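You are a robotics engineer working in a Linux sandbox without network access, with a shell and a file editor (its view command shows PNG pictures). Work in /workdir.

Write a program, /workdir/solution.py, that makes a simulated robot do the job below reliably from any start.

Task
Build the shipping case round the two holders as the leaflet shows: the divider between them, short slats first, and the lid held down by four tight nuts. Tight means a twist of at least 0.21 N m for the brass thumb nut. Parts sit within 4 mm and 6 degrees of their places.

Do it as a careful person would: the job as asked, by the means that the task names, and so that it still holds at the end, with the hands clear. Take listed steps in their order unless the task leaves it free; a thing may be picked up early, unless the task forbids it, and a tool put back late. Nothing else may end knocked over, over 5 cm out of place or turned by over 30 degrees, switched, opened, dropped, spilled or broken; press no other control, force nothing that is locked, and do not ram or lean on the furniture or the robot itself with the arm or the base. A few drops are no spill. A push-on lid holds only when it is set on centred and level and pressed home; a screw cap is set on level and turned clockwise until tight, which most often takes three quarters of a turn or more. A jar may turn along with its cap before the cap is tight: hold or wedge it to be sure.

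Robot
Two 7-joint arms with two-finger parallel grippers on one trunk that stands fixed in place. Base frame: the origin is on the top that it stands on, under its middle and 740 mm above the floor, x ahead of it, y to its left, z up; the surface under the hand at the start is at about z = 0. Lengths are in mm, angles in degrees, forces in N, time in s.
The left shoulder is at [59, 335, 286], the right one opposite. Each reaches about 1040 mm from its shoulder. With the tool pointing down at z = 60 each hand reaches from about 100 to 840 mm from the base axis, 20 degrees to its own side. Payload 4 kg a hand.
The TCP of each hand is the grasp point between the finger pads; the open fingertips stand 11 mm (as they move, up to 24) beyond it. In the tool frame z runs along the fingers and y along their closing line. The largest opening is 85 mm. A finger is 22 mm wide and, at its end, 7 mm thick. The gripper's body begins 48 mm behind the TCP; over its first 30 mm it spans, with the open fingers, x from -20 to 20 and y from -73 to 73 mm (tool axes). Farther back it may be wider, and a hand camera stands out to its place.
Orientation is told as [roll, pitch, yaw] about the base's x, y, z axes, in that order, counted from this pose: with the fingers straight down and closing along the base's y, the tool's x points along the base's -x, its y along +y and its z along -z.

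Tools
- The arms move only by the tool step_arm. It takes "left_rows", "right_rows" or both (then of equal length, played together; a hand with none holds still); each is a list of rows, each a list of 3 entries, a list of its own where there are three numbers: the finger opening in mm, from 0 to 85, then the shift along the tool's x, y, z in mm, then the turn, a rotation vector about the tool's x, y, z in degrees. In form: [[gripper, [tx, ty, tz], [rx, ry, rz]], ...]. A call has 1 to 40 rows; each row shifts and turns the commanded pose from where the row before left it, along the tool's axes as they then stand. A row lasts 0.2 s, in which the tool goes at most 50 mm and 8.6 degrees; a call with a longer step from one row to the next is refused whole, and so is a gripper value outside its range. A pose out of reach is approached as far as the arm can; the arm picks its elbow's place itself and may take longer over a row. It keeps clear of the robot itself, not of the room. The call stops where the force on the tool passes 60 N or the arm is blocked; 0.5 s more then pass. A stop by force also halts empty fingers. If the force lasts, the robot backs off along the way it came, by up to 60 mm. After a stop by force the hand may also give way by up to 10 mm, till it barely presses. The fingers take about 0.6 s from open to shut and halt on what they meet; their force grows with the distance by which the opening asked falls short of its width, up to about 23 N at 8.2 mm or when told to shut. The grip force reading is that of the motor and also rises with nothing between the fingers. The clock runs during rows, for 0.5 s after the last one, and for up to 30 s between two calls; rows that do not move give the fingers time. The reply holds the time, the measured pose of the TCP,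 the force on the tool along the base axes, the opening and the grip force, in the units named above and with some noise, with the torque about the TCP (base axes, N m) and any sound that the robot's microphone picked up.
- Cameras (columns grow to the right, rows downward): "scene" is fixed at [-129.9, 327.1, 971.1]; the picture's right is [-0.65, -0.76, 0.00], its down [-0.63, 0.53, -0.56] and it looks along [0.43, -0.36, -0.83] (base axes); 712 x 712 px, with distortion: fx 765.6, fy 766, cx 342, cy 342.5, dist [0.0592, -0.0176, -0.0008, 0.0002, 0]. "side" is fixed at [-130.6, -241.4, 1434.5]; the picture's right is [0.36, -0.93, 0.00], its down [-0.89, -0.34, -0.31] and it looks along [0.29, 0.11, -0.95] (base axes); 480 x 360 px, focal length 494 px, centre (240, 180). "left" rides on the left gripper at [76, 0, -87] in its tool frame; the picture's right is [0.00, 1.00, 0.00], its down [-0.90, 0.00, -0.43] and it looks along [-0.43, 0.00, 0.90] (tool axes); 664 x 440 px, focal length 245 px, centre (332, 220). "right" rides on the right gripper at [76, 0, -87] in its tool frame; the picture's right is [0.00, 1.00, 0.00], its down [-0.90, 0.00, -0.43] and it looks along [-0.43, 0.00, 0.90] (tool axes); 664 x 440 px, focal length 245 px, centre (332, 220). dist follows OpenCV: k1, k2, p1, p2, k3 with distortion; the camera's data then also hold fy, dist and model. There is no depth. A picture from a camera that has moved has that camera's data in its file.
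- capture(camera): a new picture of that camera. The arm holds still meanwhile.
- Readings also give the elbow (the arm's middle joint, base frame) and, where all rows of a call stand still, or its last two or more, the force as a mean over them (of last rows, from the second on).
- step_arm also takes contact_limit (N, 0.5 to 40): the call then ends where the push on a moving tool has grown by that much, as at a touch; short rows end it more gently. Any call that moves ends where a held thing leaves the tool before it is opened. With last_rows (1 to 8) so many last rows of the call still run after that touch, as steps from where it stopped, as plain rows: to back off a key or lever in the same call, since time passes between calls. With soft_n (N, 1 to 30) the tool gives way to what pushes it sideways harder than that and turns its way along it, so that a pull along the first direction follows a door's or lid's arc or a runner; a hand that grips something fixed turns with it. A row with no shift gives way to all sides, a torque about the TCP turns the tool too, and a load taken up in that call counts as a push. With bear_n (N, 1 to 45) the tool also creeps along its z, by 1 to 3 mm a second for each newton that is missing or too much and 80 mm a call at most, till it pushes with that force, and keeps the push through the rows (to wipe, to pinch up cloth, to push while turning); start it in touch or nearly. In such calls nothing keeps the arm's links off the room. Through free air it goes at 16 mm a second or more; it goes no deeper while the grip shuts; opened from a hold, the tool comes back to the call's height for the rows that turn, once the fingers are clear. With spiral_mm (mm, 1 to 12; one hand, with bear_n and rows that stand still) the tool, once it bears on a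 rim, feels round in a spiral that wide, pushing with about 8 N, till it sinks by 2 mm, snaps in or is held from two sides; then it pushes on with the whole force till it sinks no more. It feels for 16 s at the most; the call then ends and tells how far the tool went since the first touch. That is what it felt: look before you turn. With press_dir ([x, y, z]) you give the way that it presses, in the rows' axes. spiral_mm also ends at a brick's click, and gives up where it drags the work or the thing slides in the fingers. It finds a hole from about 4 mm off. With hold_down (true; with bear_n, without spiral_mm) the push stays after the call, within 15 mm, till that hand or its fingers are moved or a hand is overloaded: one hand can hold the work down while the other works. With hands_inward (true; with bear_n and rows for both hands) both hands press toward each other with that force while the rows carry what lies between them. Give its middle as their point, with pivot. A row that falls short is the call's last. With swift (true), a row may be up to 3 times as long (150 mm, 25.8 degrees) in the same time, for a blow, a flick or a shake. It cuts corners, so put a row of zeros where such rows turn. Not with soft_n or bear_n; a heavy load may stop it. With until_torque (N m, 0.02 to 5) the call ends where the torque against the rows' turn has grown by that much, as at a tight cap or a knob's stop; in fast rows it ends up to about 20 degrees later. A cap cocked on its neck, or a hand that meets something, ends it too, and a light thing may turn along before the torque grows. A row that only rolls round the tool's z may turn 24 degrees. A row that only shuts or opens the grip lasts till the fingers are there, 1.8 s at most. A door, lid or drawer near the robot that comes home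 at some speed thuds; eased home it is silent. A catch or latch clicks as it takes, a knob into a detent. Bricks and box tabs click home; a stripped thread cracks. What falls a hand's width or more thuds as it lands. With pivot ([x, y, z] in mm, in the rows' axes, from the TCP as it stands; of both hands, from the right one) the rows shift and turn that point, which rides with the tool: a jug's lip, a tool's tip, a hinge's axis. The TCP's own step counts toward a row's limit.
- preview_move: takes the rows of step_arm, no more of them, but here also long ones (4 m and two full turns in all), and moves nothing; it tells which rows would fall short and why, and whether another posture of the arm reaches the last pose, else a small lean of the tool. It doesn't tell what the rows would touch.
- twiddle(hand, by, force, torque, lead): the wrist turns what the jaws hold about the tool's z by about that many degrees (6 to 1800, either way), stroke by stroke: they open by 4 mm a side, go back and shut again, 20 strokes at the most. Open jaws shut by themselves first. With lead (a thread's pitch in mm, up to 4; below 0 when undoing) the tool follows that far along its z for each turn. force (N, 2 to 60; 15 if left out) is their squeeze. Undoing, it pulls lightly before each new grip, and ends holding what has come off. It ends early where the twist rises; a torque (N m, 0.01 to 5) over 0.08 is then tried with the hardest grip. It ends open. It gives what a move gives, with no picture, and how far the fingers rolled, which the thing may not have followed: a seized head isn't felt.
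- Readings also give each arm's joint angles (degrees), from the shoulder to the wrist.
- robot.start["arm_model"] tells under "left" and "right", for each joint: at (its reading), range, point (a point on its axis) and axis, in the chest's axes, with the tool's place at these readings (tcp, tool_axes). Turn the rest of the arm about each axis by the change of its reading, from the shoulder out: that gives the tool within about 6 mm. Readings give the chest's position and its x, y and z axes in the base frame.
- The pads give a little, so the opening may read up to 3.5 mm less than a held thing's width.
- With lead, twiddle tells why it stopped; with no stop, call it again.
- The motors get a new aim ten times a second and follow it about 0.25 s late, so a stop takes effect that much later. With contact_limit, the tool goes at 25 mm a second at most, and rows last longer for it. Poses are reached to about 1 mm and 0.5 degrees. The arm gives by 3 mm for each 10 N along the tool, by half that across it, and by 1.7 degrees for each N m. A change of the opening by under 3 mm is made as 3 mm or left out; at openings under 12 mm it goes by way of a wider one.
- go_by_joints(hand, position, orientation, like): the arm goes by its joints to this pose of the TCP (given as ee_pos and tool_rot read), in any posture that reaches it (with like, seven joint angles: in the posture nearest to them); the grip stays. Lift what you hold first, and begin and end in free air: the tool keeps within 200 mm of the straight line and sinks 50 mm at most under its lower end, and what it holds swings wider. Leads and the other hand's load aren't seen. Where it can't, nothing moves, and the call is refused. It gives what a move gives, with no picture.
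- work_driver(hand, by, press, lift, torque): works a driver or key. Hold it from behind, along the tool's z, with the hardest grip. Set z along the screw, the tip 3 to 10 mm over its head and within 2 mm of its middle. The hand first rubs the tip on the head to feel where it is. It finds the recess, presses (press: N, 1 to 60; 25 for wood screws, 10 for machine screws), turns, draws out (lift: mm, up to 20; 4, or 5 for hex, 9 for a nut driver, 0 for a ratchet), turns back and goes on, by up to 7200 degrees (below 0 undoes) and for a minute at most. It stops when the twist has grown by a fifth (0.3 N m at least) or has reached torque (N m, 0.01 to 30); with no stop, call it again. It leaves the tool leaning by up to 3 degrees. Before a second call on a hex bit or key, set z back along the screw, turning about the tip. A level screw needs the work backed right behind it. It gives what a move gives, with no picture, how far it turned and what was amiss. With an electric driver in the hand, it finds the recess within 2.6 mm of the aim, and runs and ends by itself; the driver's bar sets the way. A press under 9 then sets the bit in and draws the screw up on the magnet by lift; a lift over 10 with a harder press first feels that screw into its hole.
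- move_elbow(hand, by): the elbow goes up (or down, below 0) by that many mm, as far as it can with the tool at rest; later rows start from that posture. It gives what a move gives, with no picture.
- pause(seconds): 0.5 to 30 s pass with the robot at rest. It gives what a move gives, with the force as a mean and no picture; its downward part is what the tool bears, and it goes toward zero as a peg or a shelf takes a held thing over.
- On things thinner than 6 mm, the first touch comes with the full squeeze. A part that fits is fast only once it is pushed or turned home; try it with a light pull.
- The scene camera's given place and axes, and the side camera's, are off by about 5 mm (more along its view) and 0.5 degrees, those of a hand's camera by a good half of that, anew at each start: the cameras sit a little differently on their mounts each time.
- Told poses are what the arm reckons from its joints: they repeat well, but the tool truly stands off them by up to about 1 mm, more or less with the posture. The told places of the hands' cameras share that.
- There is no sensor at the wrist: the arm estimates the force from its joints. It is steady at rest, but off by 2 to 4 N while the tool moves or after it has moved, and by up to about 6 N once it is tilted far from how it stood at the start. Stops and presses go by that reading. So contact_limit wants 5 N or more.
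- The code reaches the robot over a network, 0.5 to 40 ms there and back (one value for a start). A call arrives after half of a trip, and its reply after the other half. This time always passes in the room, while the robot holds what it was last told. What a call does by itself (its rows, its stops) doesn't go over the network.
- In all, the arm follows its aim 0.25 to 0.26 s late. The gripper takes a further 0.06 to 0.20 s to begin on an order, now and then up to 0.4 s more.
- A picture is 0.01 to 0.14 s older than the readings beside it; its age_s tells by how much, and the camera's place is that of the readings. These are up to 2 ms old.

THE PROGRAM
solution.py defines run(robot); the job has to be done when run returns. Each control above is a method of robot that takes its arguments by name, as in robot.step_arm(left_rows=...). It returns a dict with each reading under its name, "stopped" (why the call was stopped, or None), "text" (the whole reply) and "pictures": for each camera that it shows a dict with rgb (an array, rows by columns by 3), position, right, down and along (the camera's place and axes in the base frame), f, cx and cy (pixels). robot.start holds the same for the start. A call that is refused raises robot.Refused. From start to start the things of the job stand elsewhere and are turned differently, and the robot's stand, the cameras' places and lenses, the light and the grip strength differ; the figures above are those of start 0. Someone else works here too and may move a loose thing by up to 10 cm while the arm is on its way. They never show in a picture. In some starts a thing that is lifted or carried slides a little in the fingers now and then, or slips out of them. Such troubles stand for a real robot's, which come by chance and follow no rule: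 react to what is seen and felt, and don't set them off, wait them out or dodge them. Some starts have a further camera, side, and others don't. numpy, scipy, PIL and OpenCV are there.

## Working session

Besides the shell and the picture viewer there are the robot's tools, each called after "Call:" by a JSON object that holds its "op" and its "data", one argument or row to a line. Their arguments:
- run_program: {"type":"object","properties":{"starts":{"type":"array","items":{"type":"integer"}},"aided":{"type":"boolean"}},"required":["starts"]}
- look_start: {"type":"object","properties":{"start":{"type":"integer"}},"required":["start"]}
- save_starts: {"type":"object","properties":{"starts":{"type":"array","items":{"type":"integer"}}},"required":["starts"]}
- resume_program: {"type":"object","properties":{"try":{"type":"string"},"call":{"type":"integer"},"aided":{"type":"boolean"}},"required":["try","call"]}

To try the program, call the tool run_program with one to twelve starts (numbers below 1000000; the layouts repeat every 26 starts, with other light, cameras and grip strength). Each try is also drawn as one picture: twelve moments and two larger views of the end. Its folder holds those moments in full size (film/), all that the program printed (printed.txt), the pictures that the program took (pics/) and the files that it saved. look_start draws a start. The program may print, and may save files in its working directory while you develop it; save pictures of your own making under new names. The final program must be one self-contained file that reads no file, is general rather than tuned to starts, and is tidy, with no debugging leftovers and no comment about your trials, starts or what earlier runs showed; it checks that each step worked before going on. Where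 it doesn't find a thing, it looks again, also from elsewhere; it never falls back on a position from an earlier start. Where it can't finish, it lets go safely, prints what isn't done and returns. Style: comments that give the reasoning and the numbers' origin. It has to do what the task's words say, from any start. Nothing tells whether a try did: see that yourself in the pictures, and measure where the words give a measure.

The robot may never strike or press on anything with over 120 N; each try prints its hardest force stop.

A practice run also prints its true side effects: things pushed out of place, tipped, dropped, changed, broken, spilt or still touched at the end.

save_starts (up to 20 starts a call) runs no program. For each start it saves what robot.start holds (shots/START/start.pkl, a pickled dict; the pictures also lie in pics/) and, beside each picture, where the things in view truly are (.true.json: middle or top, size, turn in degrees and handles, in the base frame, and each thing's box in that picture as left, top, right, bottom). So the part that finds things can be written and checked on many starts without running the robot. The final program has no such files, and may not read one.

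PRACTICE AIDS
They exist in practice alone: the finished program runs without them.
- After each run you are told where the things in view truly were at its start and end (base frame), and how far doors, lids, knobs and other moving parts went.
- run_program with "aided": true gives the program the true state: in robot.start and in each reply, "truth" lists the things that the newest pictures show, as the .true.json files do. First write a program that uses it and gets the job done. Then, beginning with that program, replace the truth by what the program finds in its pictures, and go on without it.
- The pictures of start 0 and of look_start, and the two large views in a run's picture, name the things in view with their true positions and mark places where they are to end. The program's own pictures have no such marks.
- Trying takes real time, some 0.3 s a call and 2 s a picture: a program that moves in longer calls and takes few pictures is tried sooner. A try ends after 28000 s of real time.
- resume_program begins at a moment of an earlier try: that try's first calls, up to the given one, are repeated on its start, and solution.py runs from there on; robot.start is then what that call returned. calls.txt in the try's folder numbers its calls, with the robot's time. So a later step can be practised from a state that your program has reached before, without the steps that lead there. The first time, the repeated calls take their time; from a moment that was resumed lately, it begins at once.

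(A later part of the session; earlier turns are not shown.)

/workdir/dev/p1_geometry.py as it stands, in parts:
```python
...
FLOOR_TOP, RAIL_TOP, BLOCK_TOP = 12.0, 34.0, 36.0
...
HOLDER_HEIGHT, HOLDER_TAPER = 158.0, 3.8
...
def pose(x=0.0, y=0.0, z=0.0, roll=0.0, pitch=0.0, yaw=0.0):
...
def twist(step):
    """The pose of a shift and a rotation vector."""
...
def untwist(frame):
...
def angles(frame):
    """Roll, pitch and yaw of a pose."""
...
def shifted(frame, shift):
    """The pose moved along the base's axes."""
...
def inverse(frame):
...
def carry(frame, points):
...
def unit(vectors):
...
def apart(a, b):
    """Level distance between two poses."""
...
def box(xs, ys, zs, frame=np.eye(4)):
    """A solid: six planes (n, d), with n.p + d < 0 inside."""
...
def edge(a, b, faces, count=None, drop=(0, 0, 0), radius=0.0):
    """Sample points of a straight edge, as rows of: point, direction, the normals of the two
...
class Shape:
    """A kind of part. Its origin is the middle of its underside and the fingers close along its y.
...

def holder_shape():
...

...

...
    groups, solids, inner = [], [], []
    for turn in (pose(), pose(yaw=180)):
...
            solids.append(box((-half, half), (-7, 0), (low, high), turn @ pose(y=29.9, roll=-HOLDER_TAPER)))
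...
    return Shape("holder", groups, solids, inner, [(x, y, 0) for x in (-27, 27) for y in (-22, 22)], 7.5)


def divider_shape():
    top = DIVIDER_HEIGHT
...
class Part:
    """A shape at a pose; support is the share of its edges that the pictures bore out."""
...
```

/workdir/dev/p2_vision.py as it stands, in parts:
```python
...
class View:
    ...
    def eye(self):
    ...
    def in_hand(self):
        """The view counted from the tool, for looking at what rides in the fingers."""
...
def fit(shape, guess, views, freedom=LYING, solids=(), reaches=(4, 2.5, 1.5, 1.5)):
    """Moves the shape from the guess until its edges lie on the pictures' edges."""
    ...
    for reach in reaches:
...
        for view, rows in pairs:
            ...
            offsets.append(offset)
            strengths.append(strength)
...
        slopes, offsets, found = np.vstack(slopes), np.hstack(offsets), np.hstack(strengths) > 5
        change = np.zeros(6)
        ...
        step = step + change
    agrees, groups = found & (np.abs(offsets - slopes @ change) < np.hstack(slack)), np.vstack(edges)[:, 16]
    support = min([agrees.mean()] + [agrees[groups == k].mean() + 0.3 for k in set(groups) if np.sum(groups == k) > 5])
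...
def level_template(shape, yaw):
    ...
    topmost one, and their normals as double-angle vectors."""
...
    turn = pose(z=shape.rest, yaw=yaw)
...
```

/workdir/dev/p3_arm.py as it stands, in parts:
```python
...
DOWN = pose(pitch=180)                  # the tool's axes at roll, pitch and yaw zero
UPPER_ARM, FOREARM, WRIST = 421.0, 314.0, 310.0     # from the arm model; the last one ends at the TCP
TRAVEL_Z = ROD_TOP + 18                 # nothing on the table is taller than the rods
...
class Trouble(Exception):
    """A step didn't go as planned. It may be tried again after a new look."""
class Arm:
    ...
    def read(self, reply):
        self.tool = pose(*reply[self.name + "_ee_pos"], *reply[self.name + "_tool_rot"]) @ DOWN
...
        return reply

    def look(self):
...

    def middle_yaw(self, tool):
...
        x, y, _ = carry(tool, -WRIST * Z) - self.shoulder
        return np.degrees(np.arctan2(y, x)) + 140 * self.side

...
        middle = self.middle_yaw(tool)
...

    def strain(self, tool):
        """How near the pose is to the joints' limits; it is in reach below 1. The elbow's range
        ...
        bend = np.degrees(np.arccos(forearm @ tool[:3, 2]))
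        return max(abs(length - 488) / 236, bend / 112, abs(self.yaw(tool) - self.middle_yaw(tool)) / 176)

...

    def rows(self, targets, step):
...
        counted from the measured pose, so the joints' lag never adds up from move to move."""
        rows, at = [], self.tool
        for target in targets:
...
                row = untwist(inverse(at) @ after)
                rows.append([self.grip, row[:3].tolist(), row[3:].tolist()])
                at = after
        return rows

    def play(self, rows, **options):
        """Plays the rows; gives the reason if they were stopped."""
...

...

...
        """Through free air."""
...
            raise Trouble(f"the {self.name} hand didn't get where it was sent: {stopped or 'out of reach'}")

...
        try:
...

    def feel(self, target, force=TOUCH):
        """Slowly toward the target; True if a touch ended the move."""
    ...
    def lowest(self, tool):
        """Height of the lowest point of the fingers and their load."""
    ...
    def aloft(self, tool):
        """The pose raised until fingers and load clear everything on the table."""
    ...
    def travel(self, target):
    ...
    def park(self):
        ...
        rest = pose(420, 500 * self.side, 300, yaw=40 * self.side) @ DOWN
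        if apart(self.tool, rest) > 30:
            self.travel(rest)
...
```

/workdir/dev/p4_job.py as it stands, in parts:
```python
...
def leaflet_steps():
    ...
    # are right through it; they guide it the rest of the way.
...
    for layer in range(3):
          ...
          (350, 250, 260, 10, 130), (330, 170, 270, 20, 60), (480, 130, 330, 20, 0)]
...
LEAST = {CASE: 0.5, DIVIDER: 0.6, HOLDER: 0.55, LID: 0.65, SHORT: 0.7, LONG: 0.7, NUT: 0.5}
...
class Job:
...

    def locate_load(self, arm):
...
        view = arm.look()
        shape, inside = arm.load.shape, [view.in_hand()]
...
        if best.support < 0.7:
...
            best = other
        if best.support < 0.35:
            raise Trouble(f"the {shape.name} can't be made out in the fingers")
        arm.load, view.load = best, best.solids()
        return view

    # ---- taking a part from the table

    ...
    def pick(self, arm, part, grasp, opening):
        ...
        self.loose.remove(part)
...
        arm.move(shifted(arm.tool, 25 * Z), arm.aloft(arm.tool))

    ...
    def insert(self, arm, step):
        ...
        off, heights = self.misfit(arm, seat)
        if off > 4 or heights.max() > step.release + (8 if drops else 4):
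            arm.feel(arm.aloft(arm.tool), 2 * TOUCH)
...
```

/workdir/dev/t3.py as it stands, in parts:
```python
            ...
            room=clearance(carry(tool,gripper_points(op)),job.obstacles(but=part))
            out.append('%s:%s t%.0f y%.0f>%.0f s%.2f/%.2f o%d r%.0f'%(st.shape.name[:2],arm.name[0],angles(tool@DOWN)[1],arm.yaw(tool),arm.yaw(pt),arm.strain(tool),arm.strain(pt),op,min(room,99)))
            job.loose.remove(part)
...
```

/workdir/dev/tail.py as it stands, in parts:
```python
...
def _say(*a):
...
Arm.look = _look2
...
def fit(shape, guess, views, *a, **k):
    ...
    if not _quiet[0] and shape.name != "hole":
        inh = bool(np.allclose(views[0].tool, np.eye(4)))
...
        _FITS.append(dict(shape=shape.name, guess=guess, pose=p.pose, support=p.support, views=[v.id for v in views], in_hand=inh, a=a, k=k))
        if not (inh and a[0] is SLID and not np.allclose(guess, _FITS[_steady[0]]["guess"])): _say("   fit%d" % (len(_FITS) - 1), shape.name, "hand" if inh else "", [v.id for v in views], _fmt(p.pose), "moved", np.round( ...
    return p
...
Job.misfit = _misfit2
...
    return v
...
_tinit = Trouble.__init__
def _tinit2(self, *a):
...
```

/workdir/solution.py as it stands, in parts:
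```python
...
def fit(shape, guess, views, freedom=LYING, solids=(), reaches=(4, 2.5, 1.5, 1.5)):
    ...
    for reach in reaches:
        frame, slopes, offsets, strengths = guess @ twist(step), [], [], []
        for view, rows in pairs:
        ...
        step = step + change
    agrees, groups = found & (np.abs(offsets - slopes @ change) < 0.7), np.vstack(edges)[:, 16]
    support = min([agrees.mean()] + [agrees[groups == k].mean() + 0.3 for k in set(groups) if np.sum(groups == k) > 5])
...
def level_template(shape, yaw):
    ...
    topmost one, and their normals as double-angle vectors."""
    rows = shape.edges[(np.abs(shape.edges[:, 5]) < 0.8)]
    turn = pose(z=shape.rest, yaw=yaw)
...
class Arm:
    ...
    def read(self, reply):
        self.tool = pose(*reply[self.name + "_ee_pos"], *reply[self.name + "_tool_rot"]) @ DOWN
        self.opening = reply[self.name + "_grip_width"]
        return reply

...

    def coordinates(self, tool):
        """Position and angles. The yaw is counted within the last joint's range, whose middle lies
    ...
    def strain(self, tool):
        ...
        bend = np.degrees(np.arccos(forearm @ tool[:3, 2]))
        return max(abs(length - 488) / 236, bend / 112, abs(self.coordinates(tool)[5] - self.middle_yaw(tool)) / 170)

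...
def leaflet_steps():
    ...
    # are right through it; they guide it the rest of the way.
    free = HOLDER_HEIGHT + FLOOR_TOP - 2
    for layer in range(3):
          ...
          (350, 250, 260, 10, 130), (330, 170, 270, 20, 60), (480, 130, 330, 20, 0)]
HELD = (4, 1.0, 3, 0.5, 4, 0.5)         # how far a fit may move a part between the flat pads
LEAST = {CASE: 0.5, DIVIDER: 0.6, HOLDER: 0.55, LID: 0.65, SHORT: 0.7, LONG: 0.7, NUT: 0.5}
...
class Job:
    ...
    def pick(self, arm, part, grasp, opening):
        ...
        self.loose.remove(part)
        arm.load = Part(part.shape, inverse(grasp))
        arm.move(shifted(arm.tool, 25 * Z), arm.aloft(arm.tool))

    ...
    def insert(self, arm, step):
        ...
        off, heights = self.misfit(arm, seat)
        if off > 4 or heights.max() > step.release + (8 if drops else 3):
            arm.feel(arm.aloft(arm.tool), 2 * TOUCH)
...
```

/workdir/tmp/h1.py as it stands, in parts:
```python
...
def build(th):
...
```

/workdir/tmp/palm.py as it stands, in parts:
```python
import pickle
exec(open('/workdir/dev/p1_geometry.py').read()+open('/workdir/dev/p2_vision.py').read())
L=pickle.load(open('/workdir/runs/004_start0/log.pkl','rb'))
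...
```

View /workdir/tmp/a.jpg

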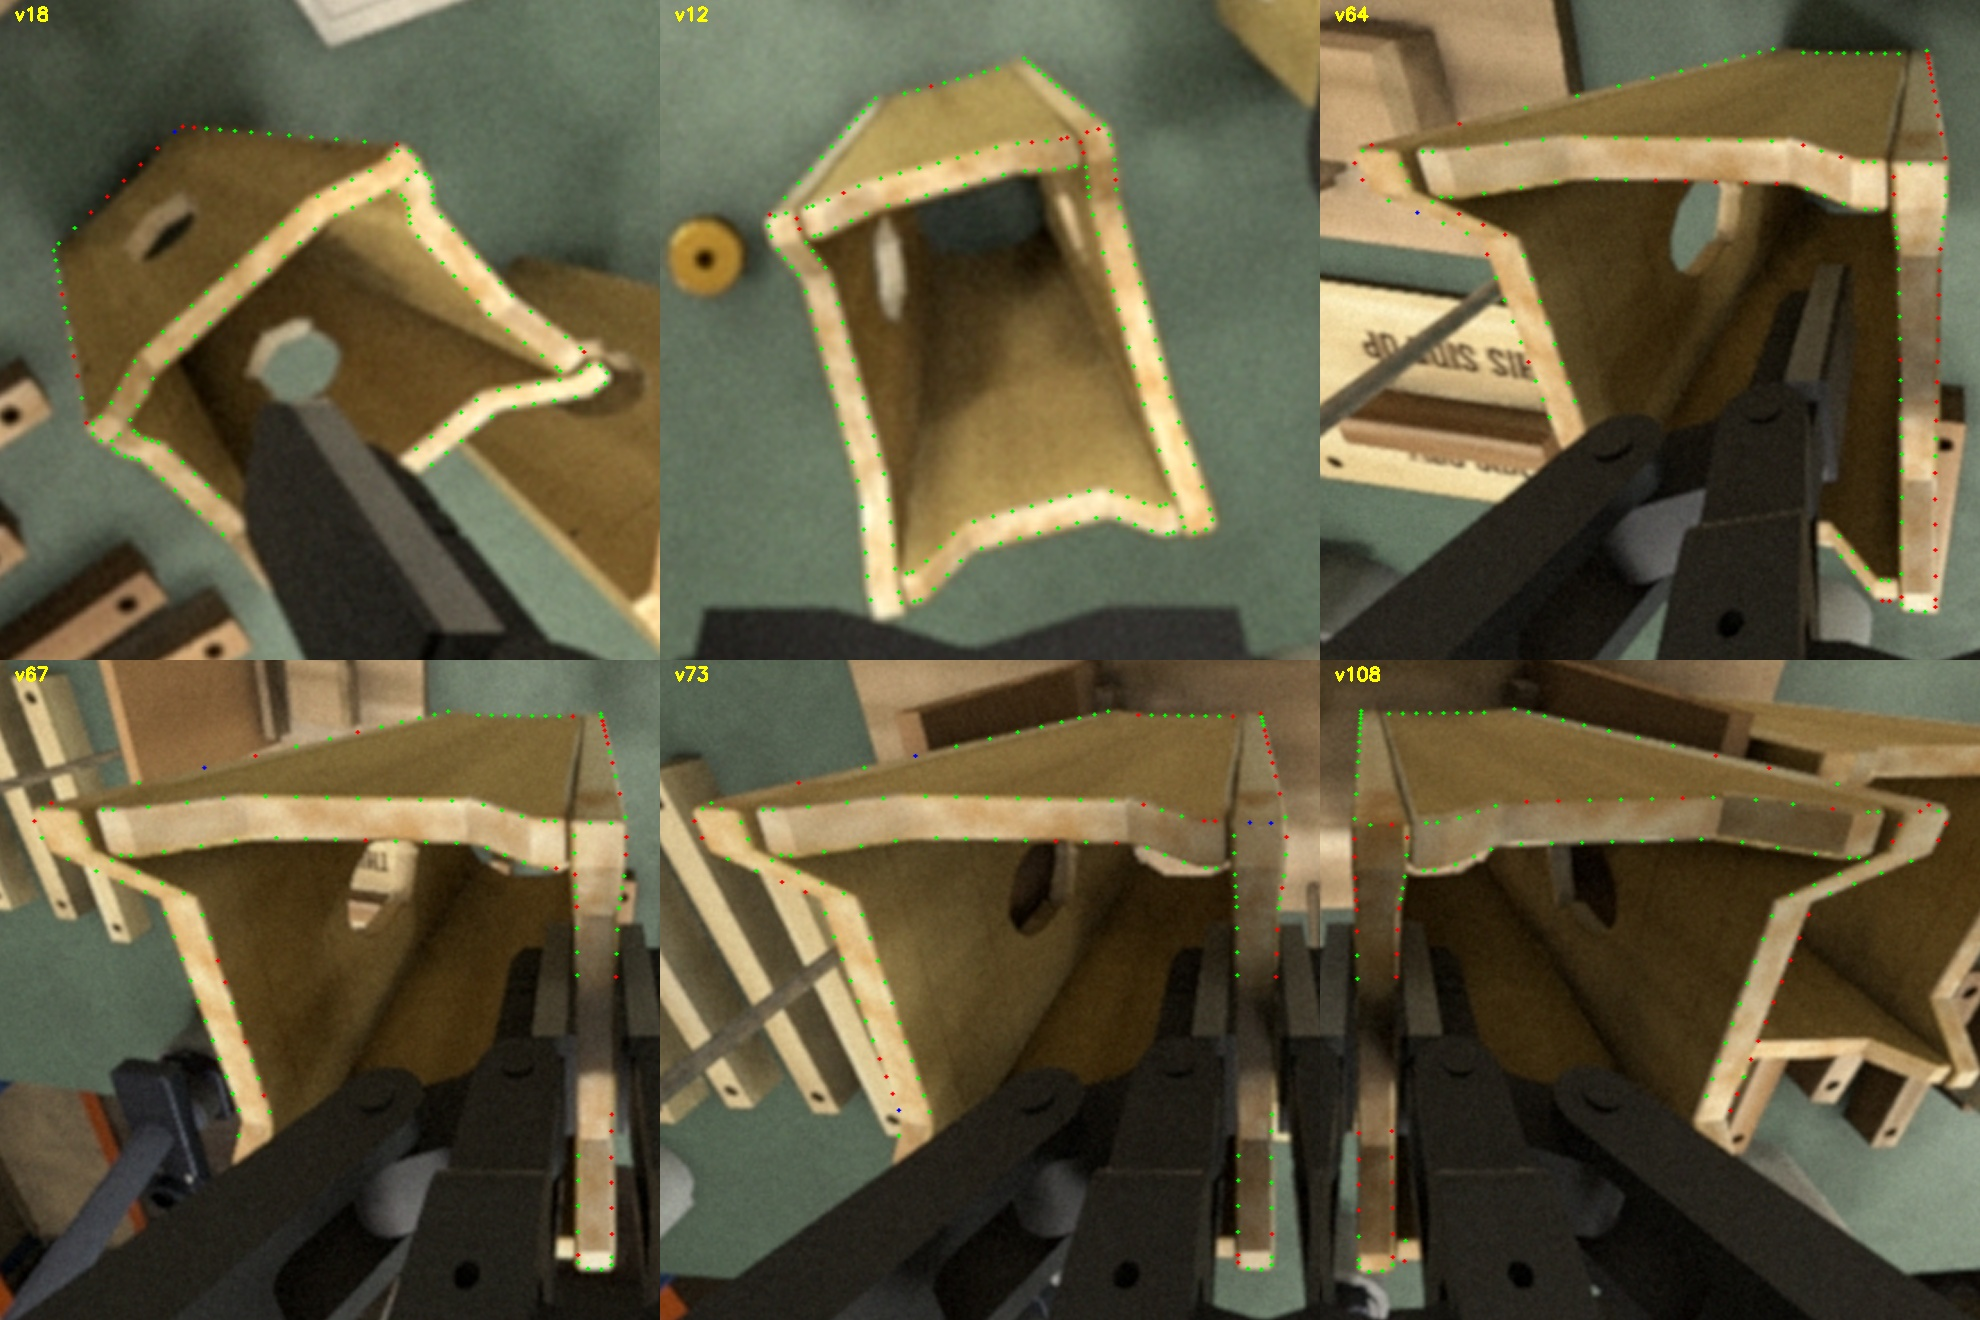

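```bash
cd /workdir
python3 - <<'E'
p=open('dev/p1_geometry.py').read()
a=p.index("def holder_shape():"); b=p.index("def divider_shape():")
p=p[:a]+'''def holder_shape():
    """An open tube of four 7 mm boards with scalloped tops; it widens upward. The wide boards face y."""
    def on_wide(x, z, depth=0.0):
        return x, 29.9 + 0.065 * z - depth, z

    def on_narrow(y, z, depth=0.0):
        return 33.4 + 0.0886 * z - depth, y, z

    wide_top = [(-47.7, 157.7), (-41.5, 157.7), (-26.9, 144.6), (26.9, 144.6), (41.5, 157.7), (47.7, 157.7)]
    narrow_top = [(-28.4, 156.5), (-17.3, 146.5), (17.3, 146.5), (28.4, 156.5)]
    groups, solids, inner = [], [], []
    for turn in (pose(), pose(yaw=180)):
        wide, narrow, end = carry(turn, unit([(0, 1, -0.065), (1, 0, -0.089), (-1, 0, -0.081)]))
        lines = [([on_board(*point, depth) for point in top], (Z, Z))
                 for on_board, top in ((on_wide, wide_top), (on_narrow, narrow_top)) for depth in (0, 6.8)]
        lines += [([on_wide(-35, 0), on_wide(*wide_top[0])], (wide, end)),
                  ([on_wide(35, 0), on_wide(*wide_top[-1])], (wide, narrow)),
                  ([on_wide(-35, 0), on_wide(35, 0)], (wide, wide)),
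                  ([on_narrow(-22, 0), on_narrow(22, 0)], (narrow, narrow))]
        groups.append([row for line, faces in lines for a, b in itertools.pairwise(carry(turn, line))
                       for row in edge(a, b, faces, int(min(np.linalg.norm(b - a) // 5 + 1, 12)))])
        inner += list(carry(turn, [on_wide(x, 144.6, 3.4) for x in (-20, 20)] + [on_narrow(y, 146.5, 3.4) for y in (-10, 10)]))
        for low, high, half in ((0, 75, 38), (75, 145, 44)):
            solids.append(box((-half, half), (-7, 0), (low, high), turn @ pose(y=29.9, roll=-HOLDER_TAPER)))
            solids.append(box((-7, 0), (6 - half, half - 6), (low, high), turn @ pose(x=33.4, pitch=5)))
        solids += [box((34 * x, 48 * x), (25, 40), (144, HOLDER_HEIGHT), turn) for x in (-1, 1)]
    return Shape("holder", groups, solids, inner, [(x, y, 0) for x in (-27, 27) for y in (-22, 22)], 7.5)


'''+p[b:]
open('dev/p1_geometry.py','w').write(p)

p=open('dev/p2_vision.py').read()
p=p.replace("frame, slopes, offsets, strengths = guess @ twist(step), [], [], []","frame, slopes, offsets, strengths, slack = guess @ twist(step), [], [], [], []")
p=p.replace("            strengths.append(strength)\n","            strengths.append(strength)\n            slack.append(0.55 + 0.2 * view.focal / view.depth(points))      # the shapes are good to 0.2 mm\n")
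p=p.replace("found & (np.abs(offsets - slopes @ change) < 0.7), np.vstack","found & (np.abs(offsets - slopes @ change) < np.hstack(slack)), np.vstack")
p=p.replace("rows = shape.edges[(np.abs(shape.edges[:, 5]) < 0.8)]","rows = shape.edges[(np.abs(shape.edges[:, 5]) < 0.8) & (shape.edges[:, 2] > 1)]")
open('dev/p2_vision.py','w').write(p)

p=open('dev/p3_arm.py').read()
a=p.index("    def coordinates(self, tool):"); b=p.index("    def strain(self, tool):")
p=p[:a]+'''    def middle_yaw(self, tool):
        """The middle of the last joint's range lies 140 degrees round from the arm's own direction."""
        x, y, _ = carry(tool, -WRIST * Z) - self.shoulder
        return np.degrees(np.arctan2(y, x)) + 140 * self.side

    def yaw(self, tool):
        """The tool's yaw, counted within that range, so that no move winds past the joint's stop."""
        middle = self.middle_yaw(tool)
        return middle + (angles(tool @ DOWN)[2] - middle + 180) % 360 - 180

'''+p[b:]
p=p.replace("abs(self.coordinates(tool)[5] - self.middle_yaw(tool)) / 170","abs(self.yaw(tool) - self.middle_yaw(tool)) / 176")
a=p.index("    def rows(self, targets, step):"); b=p.index("    def play(self")
p=p[:a]+'''    def between(self, start, end, shares):
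        """Poses on the way from start to end. Seen from above it is the wrist that goes straight, not
        the fingers: turning a leaning tool about its fingers would swing the wrist over the shoulder."""
        a, b = (np.r_[carry(tool, -WRIST * Z)[:2], tool[2, 3], angles(tool @ DOWN)[:2], self.yaw(tool)]
                for tool in (start, end))
        tools = [pose(*(a + share * (b - a))) @ DOWN for share in shares]
        return [shifted(tool, WRIST * tool[:3, 2] * (1, 1, 0)) for tool in tools]

    def rows(self, targets, step):
        """Rows to the targets, with a half step at each end for a gentle start and stop. They are
        counted from the measured pose, so the joints' lag never adds up from move to move."""
        rows, at = [], self.tool
        for target in targets:
            pieces = np.array([untwist(inverse(a) @ b) for a, b in itertools.pairwise(self.between(at, target, np.arange(9) / 8))])
            count = int(np.ceil(8 * (np.linalg.norm(pieces.reshape(8, 2, 3), axis=2) / (step, 8.2)).max()))
            shares = [1] if count < 2 else np.minimum((np.arange(count + 1) + 0.5) / count, 1)
            for after in self.between(at, target, shares):
                row = untwist(inverse(at) @ after)
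                rows.append([self.grip, row[:3].tolist(), row[3:].tolist()])
                at = after
        return rows

'''+p[b:]
a=p.index("    def move(self"); b=p.index("    def feel(self")
p=p[:a]+'''    def reached(self, target):
        miss = untwist(inverse(target) @ self.tool)
        return np.linalg.norm(miss[:3]) < 10 and np.linalg.norm(miss[3:]) < 3

    def move(self, *targets):
        """Through free air."""
        stopped = self.play(self.rows(targets, 47))
        if not stopped and not self.reached(targets[-1]) and self.lowest(self.tool) > TRAVEL_Z - 10:
            self.unwind(self.aloft(targets[-1]))
            stopped = self.play(self.rows(targets[-1:], 47))
        if stopped or not self.reached(targets[-1]):
            raise Trouble(f"the {self.name} hand didn't get where it was sent: {stopped or 'out of reach'}")

    def unwind(self, target):
        """The arm picks its own elbow and can wind its shoulder up to a stop. This takes it to the
        target in the usual posture, elbow up and outward; such a move may sag by 50 mm."""
        self.play(self.rows([shifted(self.tool, 50 * Z)], 47))
        target = shifted(target, 50 * Z)
        last = 5 - self.side * (self.yaw(target) - self.middle_yaw(target))
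        try:
            self.read(self.robot.go_by_joints(hand=self.name, position=target[:3, 3].tolist(),
                                              orientation=angles(target @ DOWN).tolist(),
                                              like=[-50, 35, -65, 95, 25, 80, float(np.clip(last, -165, 165))]))
        except self.robot.Refused:
            pass                        # the caller finds that the hand hasn't arrived

'''+p[b:]
p=p.replace('''        self.opening = reply[self.name + "_grip_width"]
''','''        self.opening, self.joints = reply[self.name + "_grip_width"], reply[self.name + "_joint angles"]
''')
p=p.replace('''        if apart(self.tool, rest) > 30:
            self.travel(rest)
''','''        if apart(self.tool, rest) > 30:
            self.travel(rest)
        if max(abs(self.joints[0]), abs(self.joints[2])) > 130:
            self.unwind(rest)
''')
open('dev/p3_arm.py','w').write(p)

p=open('dev/p4_job.py').read()
import re
p=re.sub(r"arm\.coordinates\(([a-z.]+)\)\[5\]",r"arm.yaw(\1)",p)
a=p.index("    def locate_load(self, arm):"); b=p.index("    # ---- taking a part")
p=p[:a]+'''    def locate_load(self, arm):
        """Takes a picture and finds how the part now lies in the fingers. One picture tells little
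        of its swing between the pads, so it counts as unmoved unless another pose fits clearly better."""
        view = arm.look()
        shape, inside = arm.load.shape, [view.in_hand()]
        best = fit(shape, arm.load.pose, inside, STEADY)
        guesses = [arm.load.pose]
        if best.support < 0.7:
            guesses += [pose(dx, 0, dz + 12, pitch=swing) @ pose(z=-12) @ arm.load.pose
                        for dx, dz, swing in itertools.product((-10, 0, 10), (0, 7), (-16, -8, 0, 8, 16))]
        other = max((fit(shape, guess, inside, SLID, reaches=(10, 7, 4, 2.5, 1.5, 1.5)) for guess in guesses),
                    key=lambda part: part.support)
        if other.support > best.support + 0.08:
            best = other
        if best.support < 0.35:
            raise Trouble(f"the {shape.name} can't be made out in the fingers")
        arm.load, view.load = best, best.solids()
        return view

'''+p[b:]
p=p.replace("HELD = (4, 1.0, 3, 0.5, 4, 0.5)         # how far a fit may move a part between the flat pads",
"# How far a fit may move a part between the flat pads, if it is held fast and if it has slid\nSTEADY, SLID = (1.0, 0.7, 0.7, 0.3, 0.3, 0.4), (4, 1.0, 3, 0.3, 4, 0.5)")
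p=p.replace('''        arm.load = Part(part.shape, inverse(grasp))
''','''        # Closing has squared the part to the pads; only its place in their plane is as it was.
        x, _, z, _, swing, _ = untwist(inverse(arm.tool) @ part.pose @ grasp)
        arm.load = Part(part.shape, pose(x, 0, z, pitch=swing) @ inverse(grasp))
''')
p=p.replace("free = HOLDER_HEIGHT + FLOOR_TOP - 2","free = HOLDER_HEIGHT + FLOOR_TOP - 1")
p=p.replace("heights.max() > step.release + (8 if drops else 3)","heights.max() > step.release + (8 if drops else 4)")
open('dev/p4_job.py','w').write(p)
p=open('dev/t3.py').read()
p=re.sub(r"arm\.coordinates\(([a-z.]+)\)\[5\]",r"arm.yaw(\1)",p).replace("arm.coordinates(tool)[4]","angles(tool@DOWN)[1]")
open('dev/t3.py','w').write(p)
p=open('dev/tail.py').read()
p=p.replace('''        _say("   fit%d"''','''        if not (inh and a[0] is SLID and not np.allclose(guess, _FITS[_steady[0]]["guess"])): _say("   fit%d"''').replace('''        inh = bool(np.allclose(views[0].tool, np.eye(4)))
''','''        inh = bool(np.allclose(views[0].tool, np.eye(4)))
        if inh and a[0] is STEADY: _steady[0] = len(_FITS)
''').replace("_quiet = [0]","_quiet = [0]; _steady = [0]")
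p=p.replace("_tinit = Trouble","""_ll = Job.locate_load
def _ll2(self, arm):
    v = _ll(self, arm)
    if not np.allclose(arm.load.pose, _FITS[_steady[0]]["pose"]): _say("   SLID to", _fmt(arm.load.pose), "s%.2f" % arm.load.support)
    return v
Job.locate_load = _ll2
_tinit = Trouble""")
open('dev/tail.py','w').write(p)
E
grep -n "free = " dev/p4_job.py; python3 dev/t3.py 0 3 16 21 22
```

```text
41:    free = HOLDER_HEIGHT + FLOOR_TOP - 1
0 y0 -110.0 4s 
3 y0 -25.0 3s sh:r t34 y20>-178 s0.98/0.76 o38 r59
16 y0 -111.0 2s sh:r t27 y4>-2 s0.96/0.76 o38 r91
21 y0 -10.0 3s sh:r t20 y0>-180 s0.80/0.58 o24 r1
22 y0 40.0 2s 
```

```bash
cd /workdir && wc -l dev/*.py && cat dev/build.py && cat dev/tail.py
```

```text
   53 dev/base.py
   14 dev/build.py
   37 dev/cal1.py
   40 dev/cal2.py
    9 dev/e1.py
   60 dev/geo.py
   47 dev/lab.py
   19 dev/ld0.py
   55 dev/meas.py
   15 dev/meas2.py
   10 dev/mont.py
  303 dev/p1_geometry.py
  286 dev/p2_vision.py
  145 dev/p3_arm.py
  319 dev/p4_job.py
   14 dev/t1.py
   17 dev/t2.py
   28 dev/t3.py
  110 dev/tail.py
 1581 total
"""build.py [final | debug [RUN CALL] [exp=FILE]]"""
import sys, pickle, base64, glob
d='/workdir/dev/'
src=''.join(open(d+f).read() for f in ('p1_geometry.py','p2_vision.py','p3_arm.py','p4_job.py'))
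args=[a for a in sys.argv[1:] if '=' not in a]; opts=dict(a.split('=') for a in sys.argv[1:] if '=' in a)
if args and args[0]=='debug':
    tail=open(d+'tail.py').read()
    if len(args)>2:
        S=pickle.load(open(glob.glob(f'/workdir/runs/{int(args[1]):03d}_*/log.pkl')[0],'rb'))['states']; n=int(args[2])
        tail=tail.replace('_RESUME = None','_RESUME = %r'%base64.b64encode(pickle.dumps((n,S[n]))))
    if 'exp' in opts: tail=tail.replace('#EXPERIMENT',open(d+opts['exp']).read())
    src+=tail
open('/workdir/solution.py','w').write(src)
compile(src,'solution.py','exec'); print(len(src.split('\n')),'lines')


# ================================================================ debugging (dev builds only)
import pickle, time, traceback, os, base64
_LOG = open("log.txt", "w"); _FITS = []; _VIEWS = []; _T0 = time.time()
_SHAPES = {s.name: s for s in globals().values() if isinstance(s, Shape)}
def _say(*a):
    print(*a, file=_LOG); _LOG.flush()
def _fmt(T, tool=False):
    return "(%.1f %.1f %.1f | %.1f %.1f %.1f)" % (*T[:3, 3], *angles(T @ DOWN if tool else T))

class _Proxy:
    def __init__(s, robot, n):
        s._r, s.n, s.start, s.Refused, s.t = robot, n, robot.start, robot.Refused, 0
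    def __getattr__(s, name):
        def call(**kw):
            s.n += 1
            out = getattr(s._r, name)(**kw)
            if name == "capture": return out
            if name == "preview_move": _say("#%d preview" % s.n, out["text"][:600]); return out
            h = kw.get("hand") or ("left" if "left_rows" in kw else "right")
            s.t = out["time"]
            extra = [l for l in out["text"].split("\n") if l.startswith("heard") or (name != "step_arm" and not l.startswith(("left", "right", "chest", "time")))]
            _say("#%d t%.0f %s %s" % (s.n, s.t, name, h), {k: (len(v) if k.endswith("rows") else v) for k, v in kw.items() if k != "hand"}, out[h + "_ee_pos"], out[h + "_tool_rot"],
                 "F", out[h + "_ft_force"], "M", out[h + "_moment"], "w", out[h + "_grip_width"], "q", np.round(out[h + "_joint angles"]).astype(int).tolist(), (out["stopped"] or "")[:150], extra or "")
            return out
        return call

_look = Arm.look
def _look2(self):
    v = _look(self); v.id = self.robot.n
    _VIEWS.append(dict(id=v.id, hand=self.name, told=v.told, holder=self.holder, mount=self.mount.copy(), opening=v.opening, load=v.load))
    return v
Arm.look = _look2
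_fit = fit; _quiet = [0]; _steady = [0]
def fit(shape, guess, views, *a, **k):
    p = _fit(shape, guess, views, *a, **k)
    if not _quiet[0] and shape.name != "hole":
        inh = bool(np.allclose(views[0].tool, np.eye(4)))
        if inh and a[0] is STEADY: _steady[0] = len(_FITS)
        _FITS.append(dict(shape=shape.name, guess=guess, pose=p.pose, support=p.support, views=[v.id for v in views], in_hand=inh, a=a, k=k))
        if not (inh and a[0] is SLID and not np.allclose(guess, _FITS[_steady[0]]["guess"])): _say("   fit%d" % (len(_FITS) - 1), shape.name, "hand" if inh else "", [v.id for v in views], _fmt(p.pose), "moved", np.round(untwist(inverse(guess) @ p.pose), 1).tolist(), "s%.2f" % p.support)
    return p
_detect = detect
def detect(shape, *a, **k):
    _quiet[0] += 1; t = time.time()
    try: ps = _detect(shape, *a, **k)
    finally: _quiet[0] -= 1
    _say("   detect", shape.name, "%.1fs" % (time.time() - t), *[_fmt(p.pose) + "s%.2f" % p.support for p in ps])
    return ps
_calibrate = calibrate
def calibrate(views):
    m = _calibrate(views); _say("   calibrate", np.round(m[0], 2), m[1]); return m
_misfit = Job.misfit
def _misfit2(self, *a):
    m = _misfit(self, *a); _say("   misfit %.2f" % m[0], np.round(m[1], 1)); return m
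Job.misfit = _misfit2
_ll = Job.locate_load
def _ll2(self, arm):
    v = _ll(self, arm)
    if not np.allclose(arm.load.pose, _FITS[_steady[0]]["pose"]): _say("   SLID to", _fmt(arm.load.pose), "s%.2f" % arm.load.support)
    return v
Job.locate_load = _ll2
_tinit = Trouble.__init__
def _tinit2(self, *a):
    _tinit(self, *a); _say("!! TROUBLE", *a)
Trouble.__init__ = _tinit2

def _pp(p): return p and (p.shape.name, p.pose, p.support)
def _up(p): return p and Part(_SHAPES[p[0]], p[1], p[2])
def _dump(job):
    d = {k: v for k, v in vars(job).items() if k not in ("arms", "steps", "case", "built", "loose", "robot")}
    return dict(rest=d, left=len(job.steps), case=_pp(job.case), built=list(map(_pp, job.built)), loose=list(map(_pp, job.loose)),
                arms=[{k: (_pp(v) if k == "load" else v) for k, v in vars(a).items() if k != "robot"} for a in job.arms])
def _restore(robot, d):
    job = Job.__new__(Job); vars(job).update(d["rest"]); job.robot = robot
    job.steps = leaflet_steps()[-d["left"]:]; job.case = _up(d["case"]); job.built = list(map(_up, d["built"])); job.loose = list(map(_up, d["loose"]))
    job.arms = []
    for a in d["arms"]:
        arm = Arm.__new__(Arm); vars(arm).update(a); arm.robot = robot; arm.load = _up(a["load"]); arm.read(robot.start); job.arms.append(arm)
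    return job
_STATES = {}
def _mark(job, what):
    n = job.arms[0].robot.n; _STATES[n] = _dump(job)
    _say("== call %d real %.0fs:" % (n, time.time() - _T0), what)
def _marked(name):
    f = getattr(Job, name)
    def g(self, *a, **k):
        _mark(self, "%s, %d steps left, next %s" % (name, len(self.steps), self.steps[0].shape.name if self.steps else "")); return f(self, *a, **k)
    setattr(Job, name, g)
for _n in ("do_step", "survey", "insert", "screw_on"):
    if hasattr(Job, _n): _marked(_n)

_RESUME = None
def experiment(job): job.run()
#EXPERIMENT
def run(robot):
    job = None
    try:
        if _RESUME:
            n, d = pickle.loads(base64.b64decode(_RESUME)); proxy = _Proxy(robot, n); job = _restore(proxy, d)
        else:
            proxy = _Proxy(robot, 0); job = Job(proxy)
        experiment(job)
    except Exception:
        traceback.print_exc(); _say(traceback.format_exc())
    finally:
        if job: _mark(job, "end")
        pickle.dump(dict(fits=_FITS, views=_VIEWS, states=_STATES), open("log.pkl", "wb"))
        print("end: real %.0f s, robot %.0f s, %d calls, %d steps left" % (time.time() - _T0, proxy.t, proxy.n, len(job.steps)))
```

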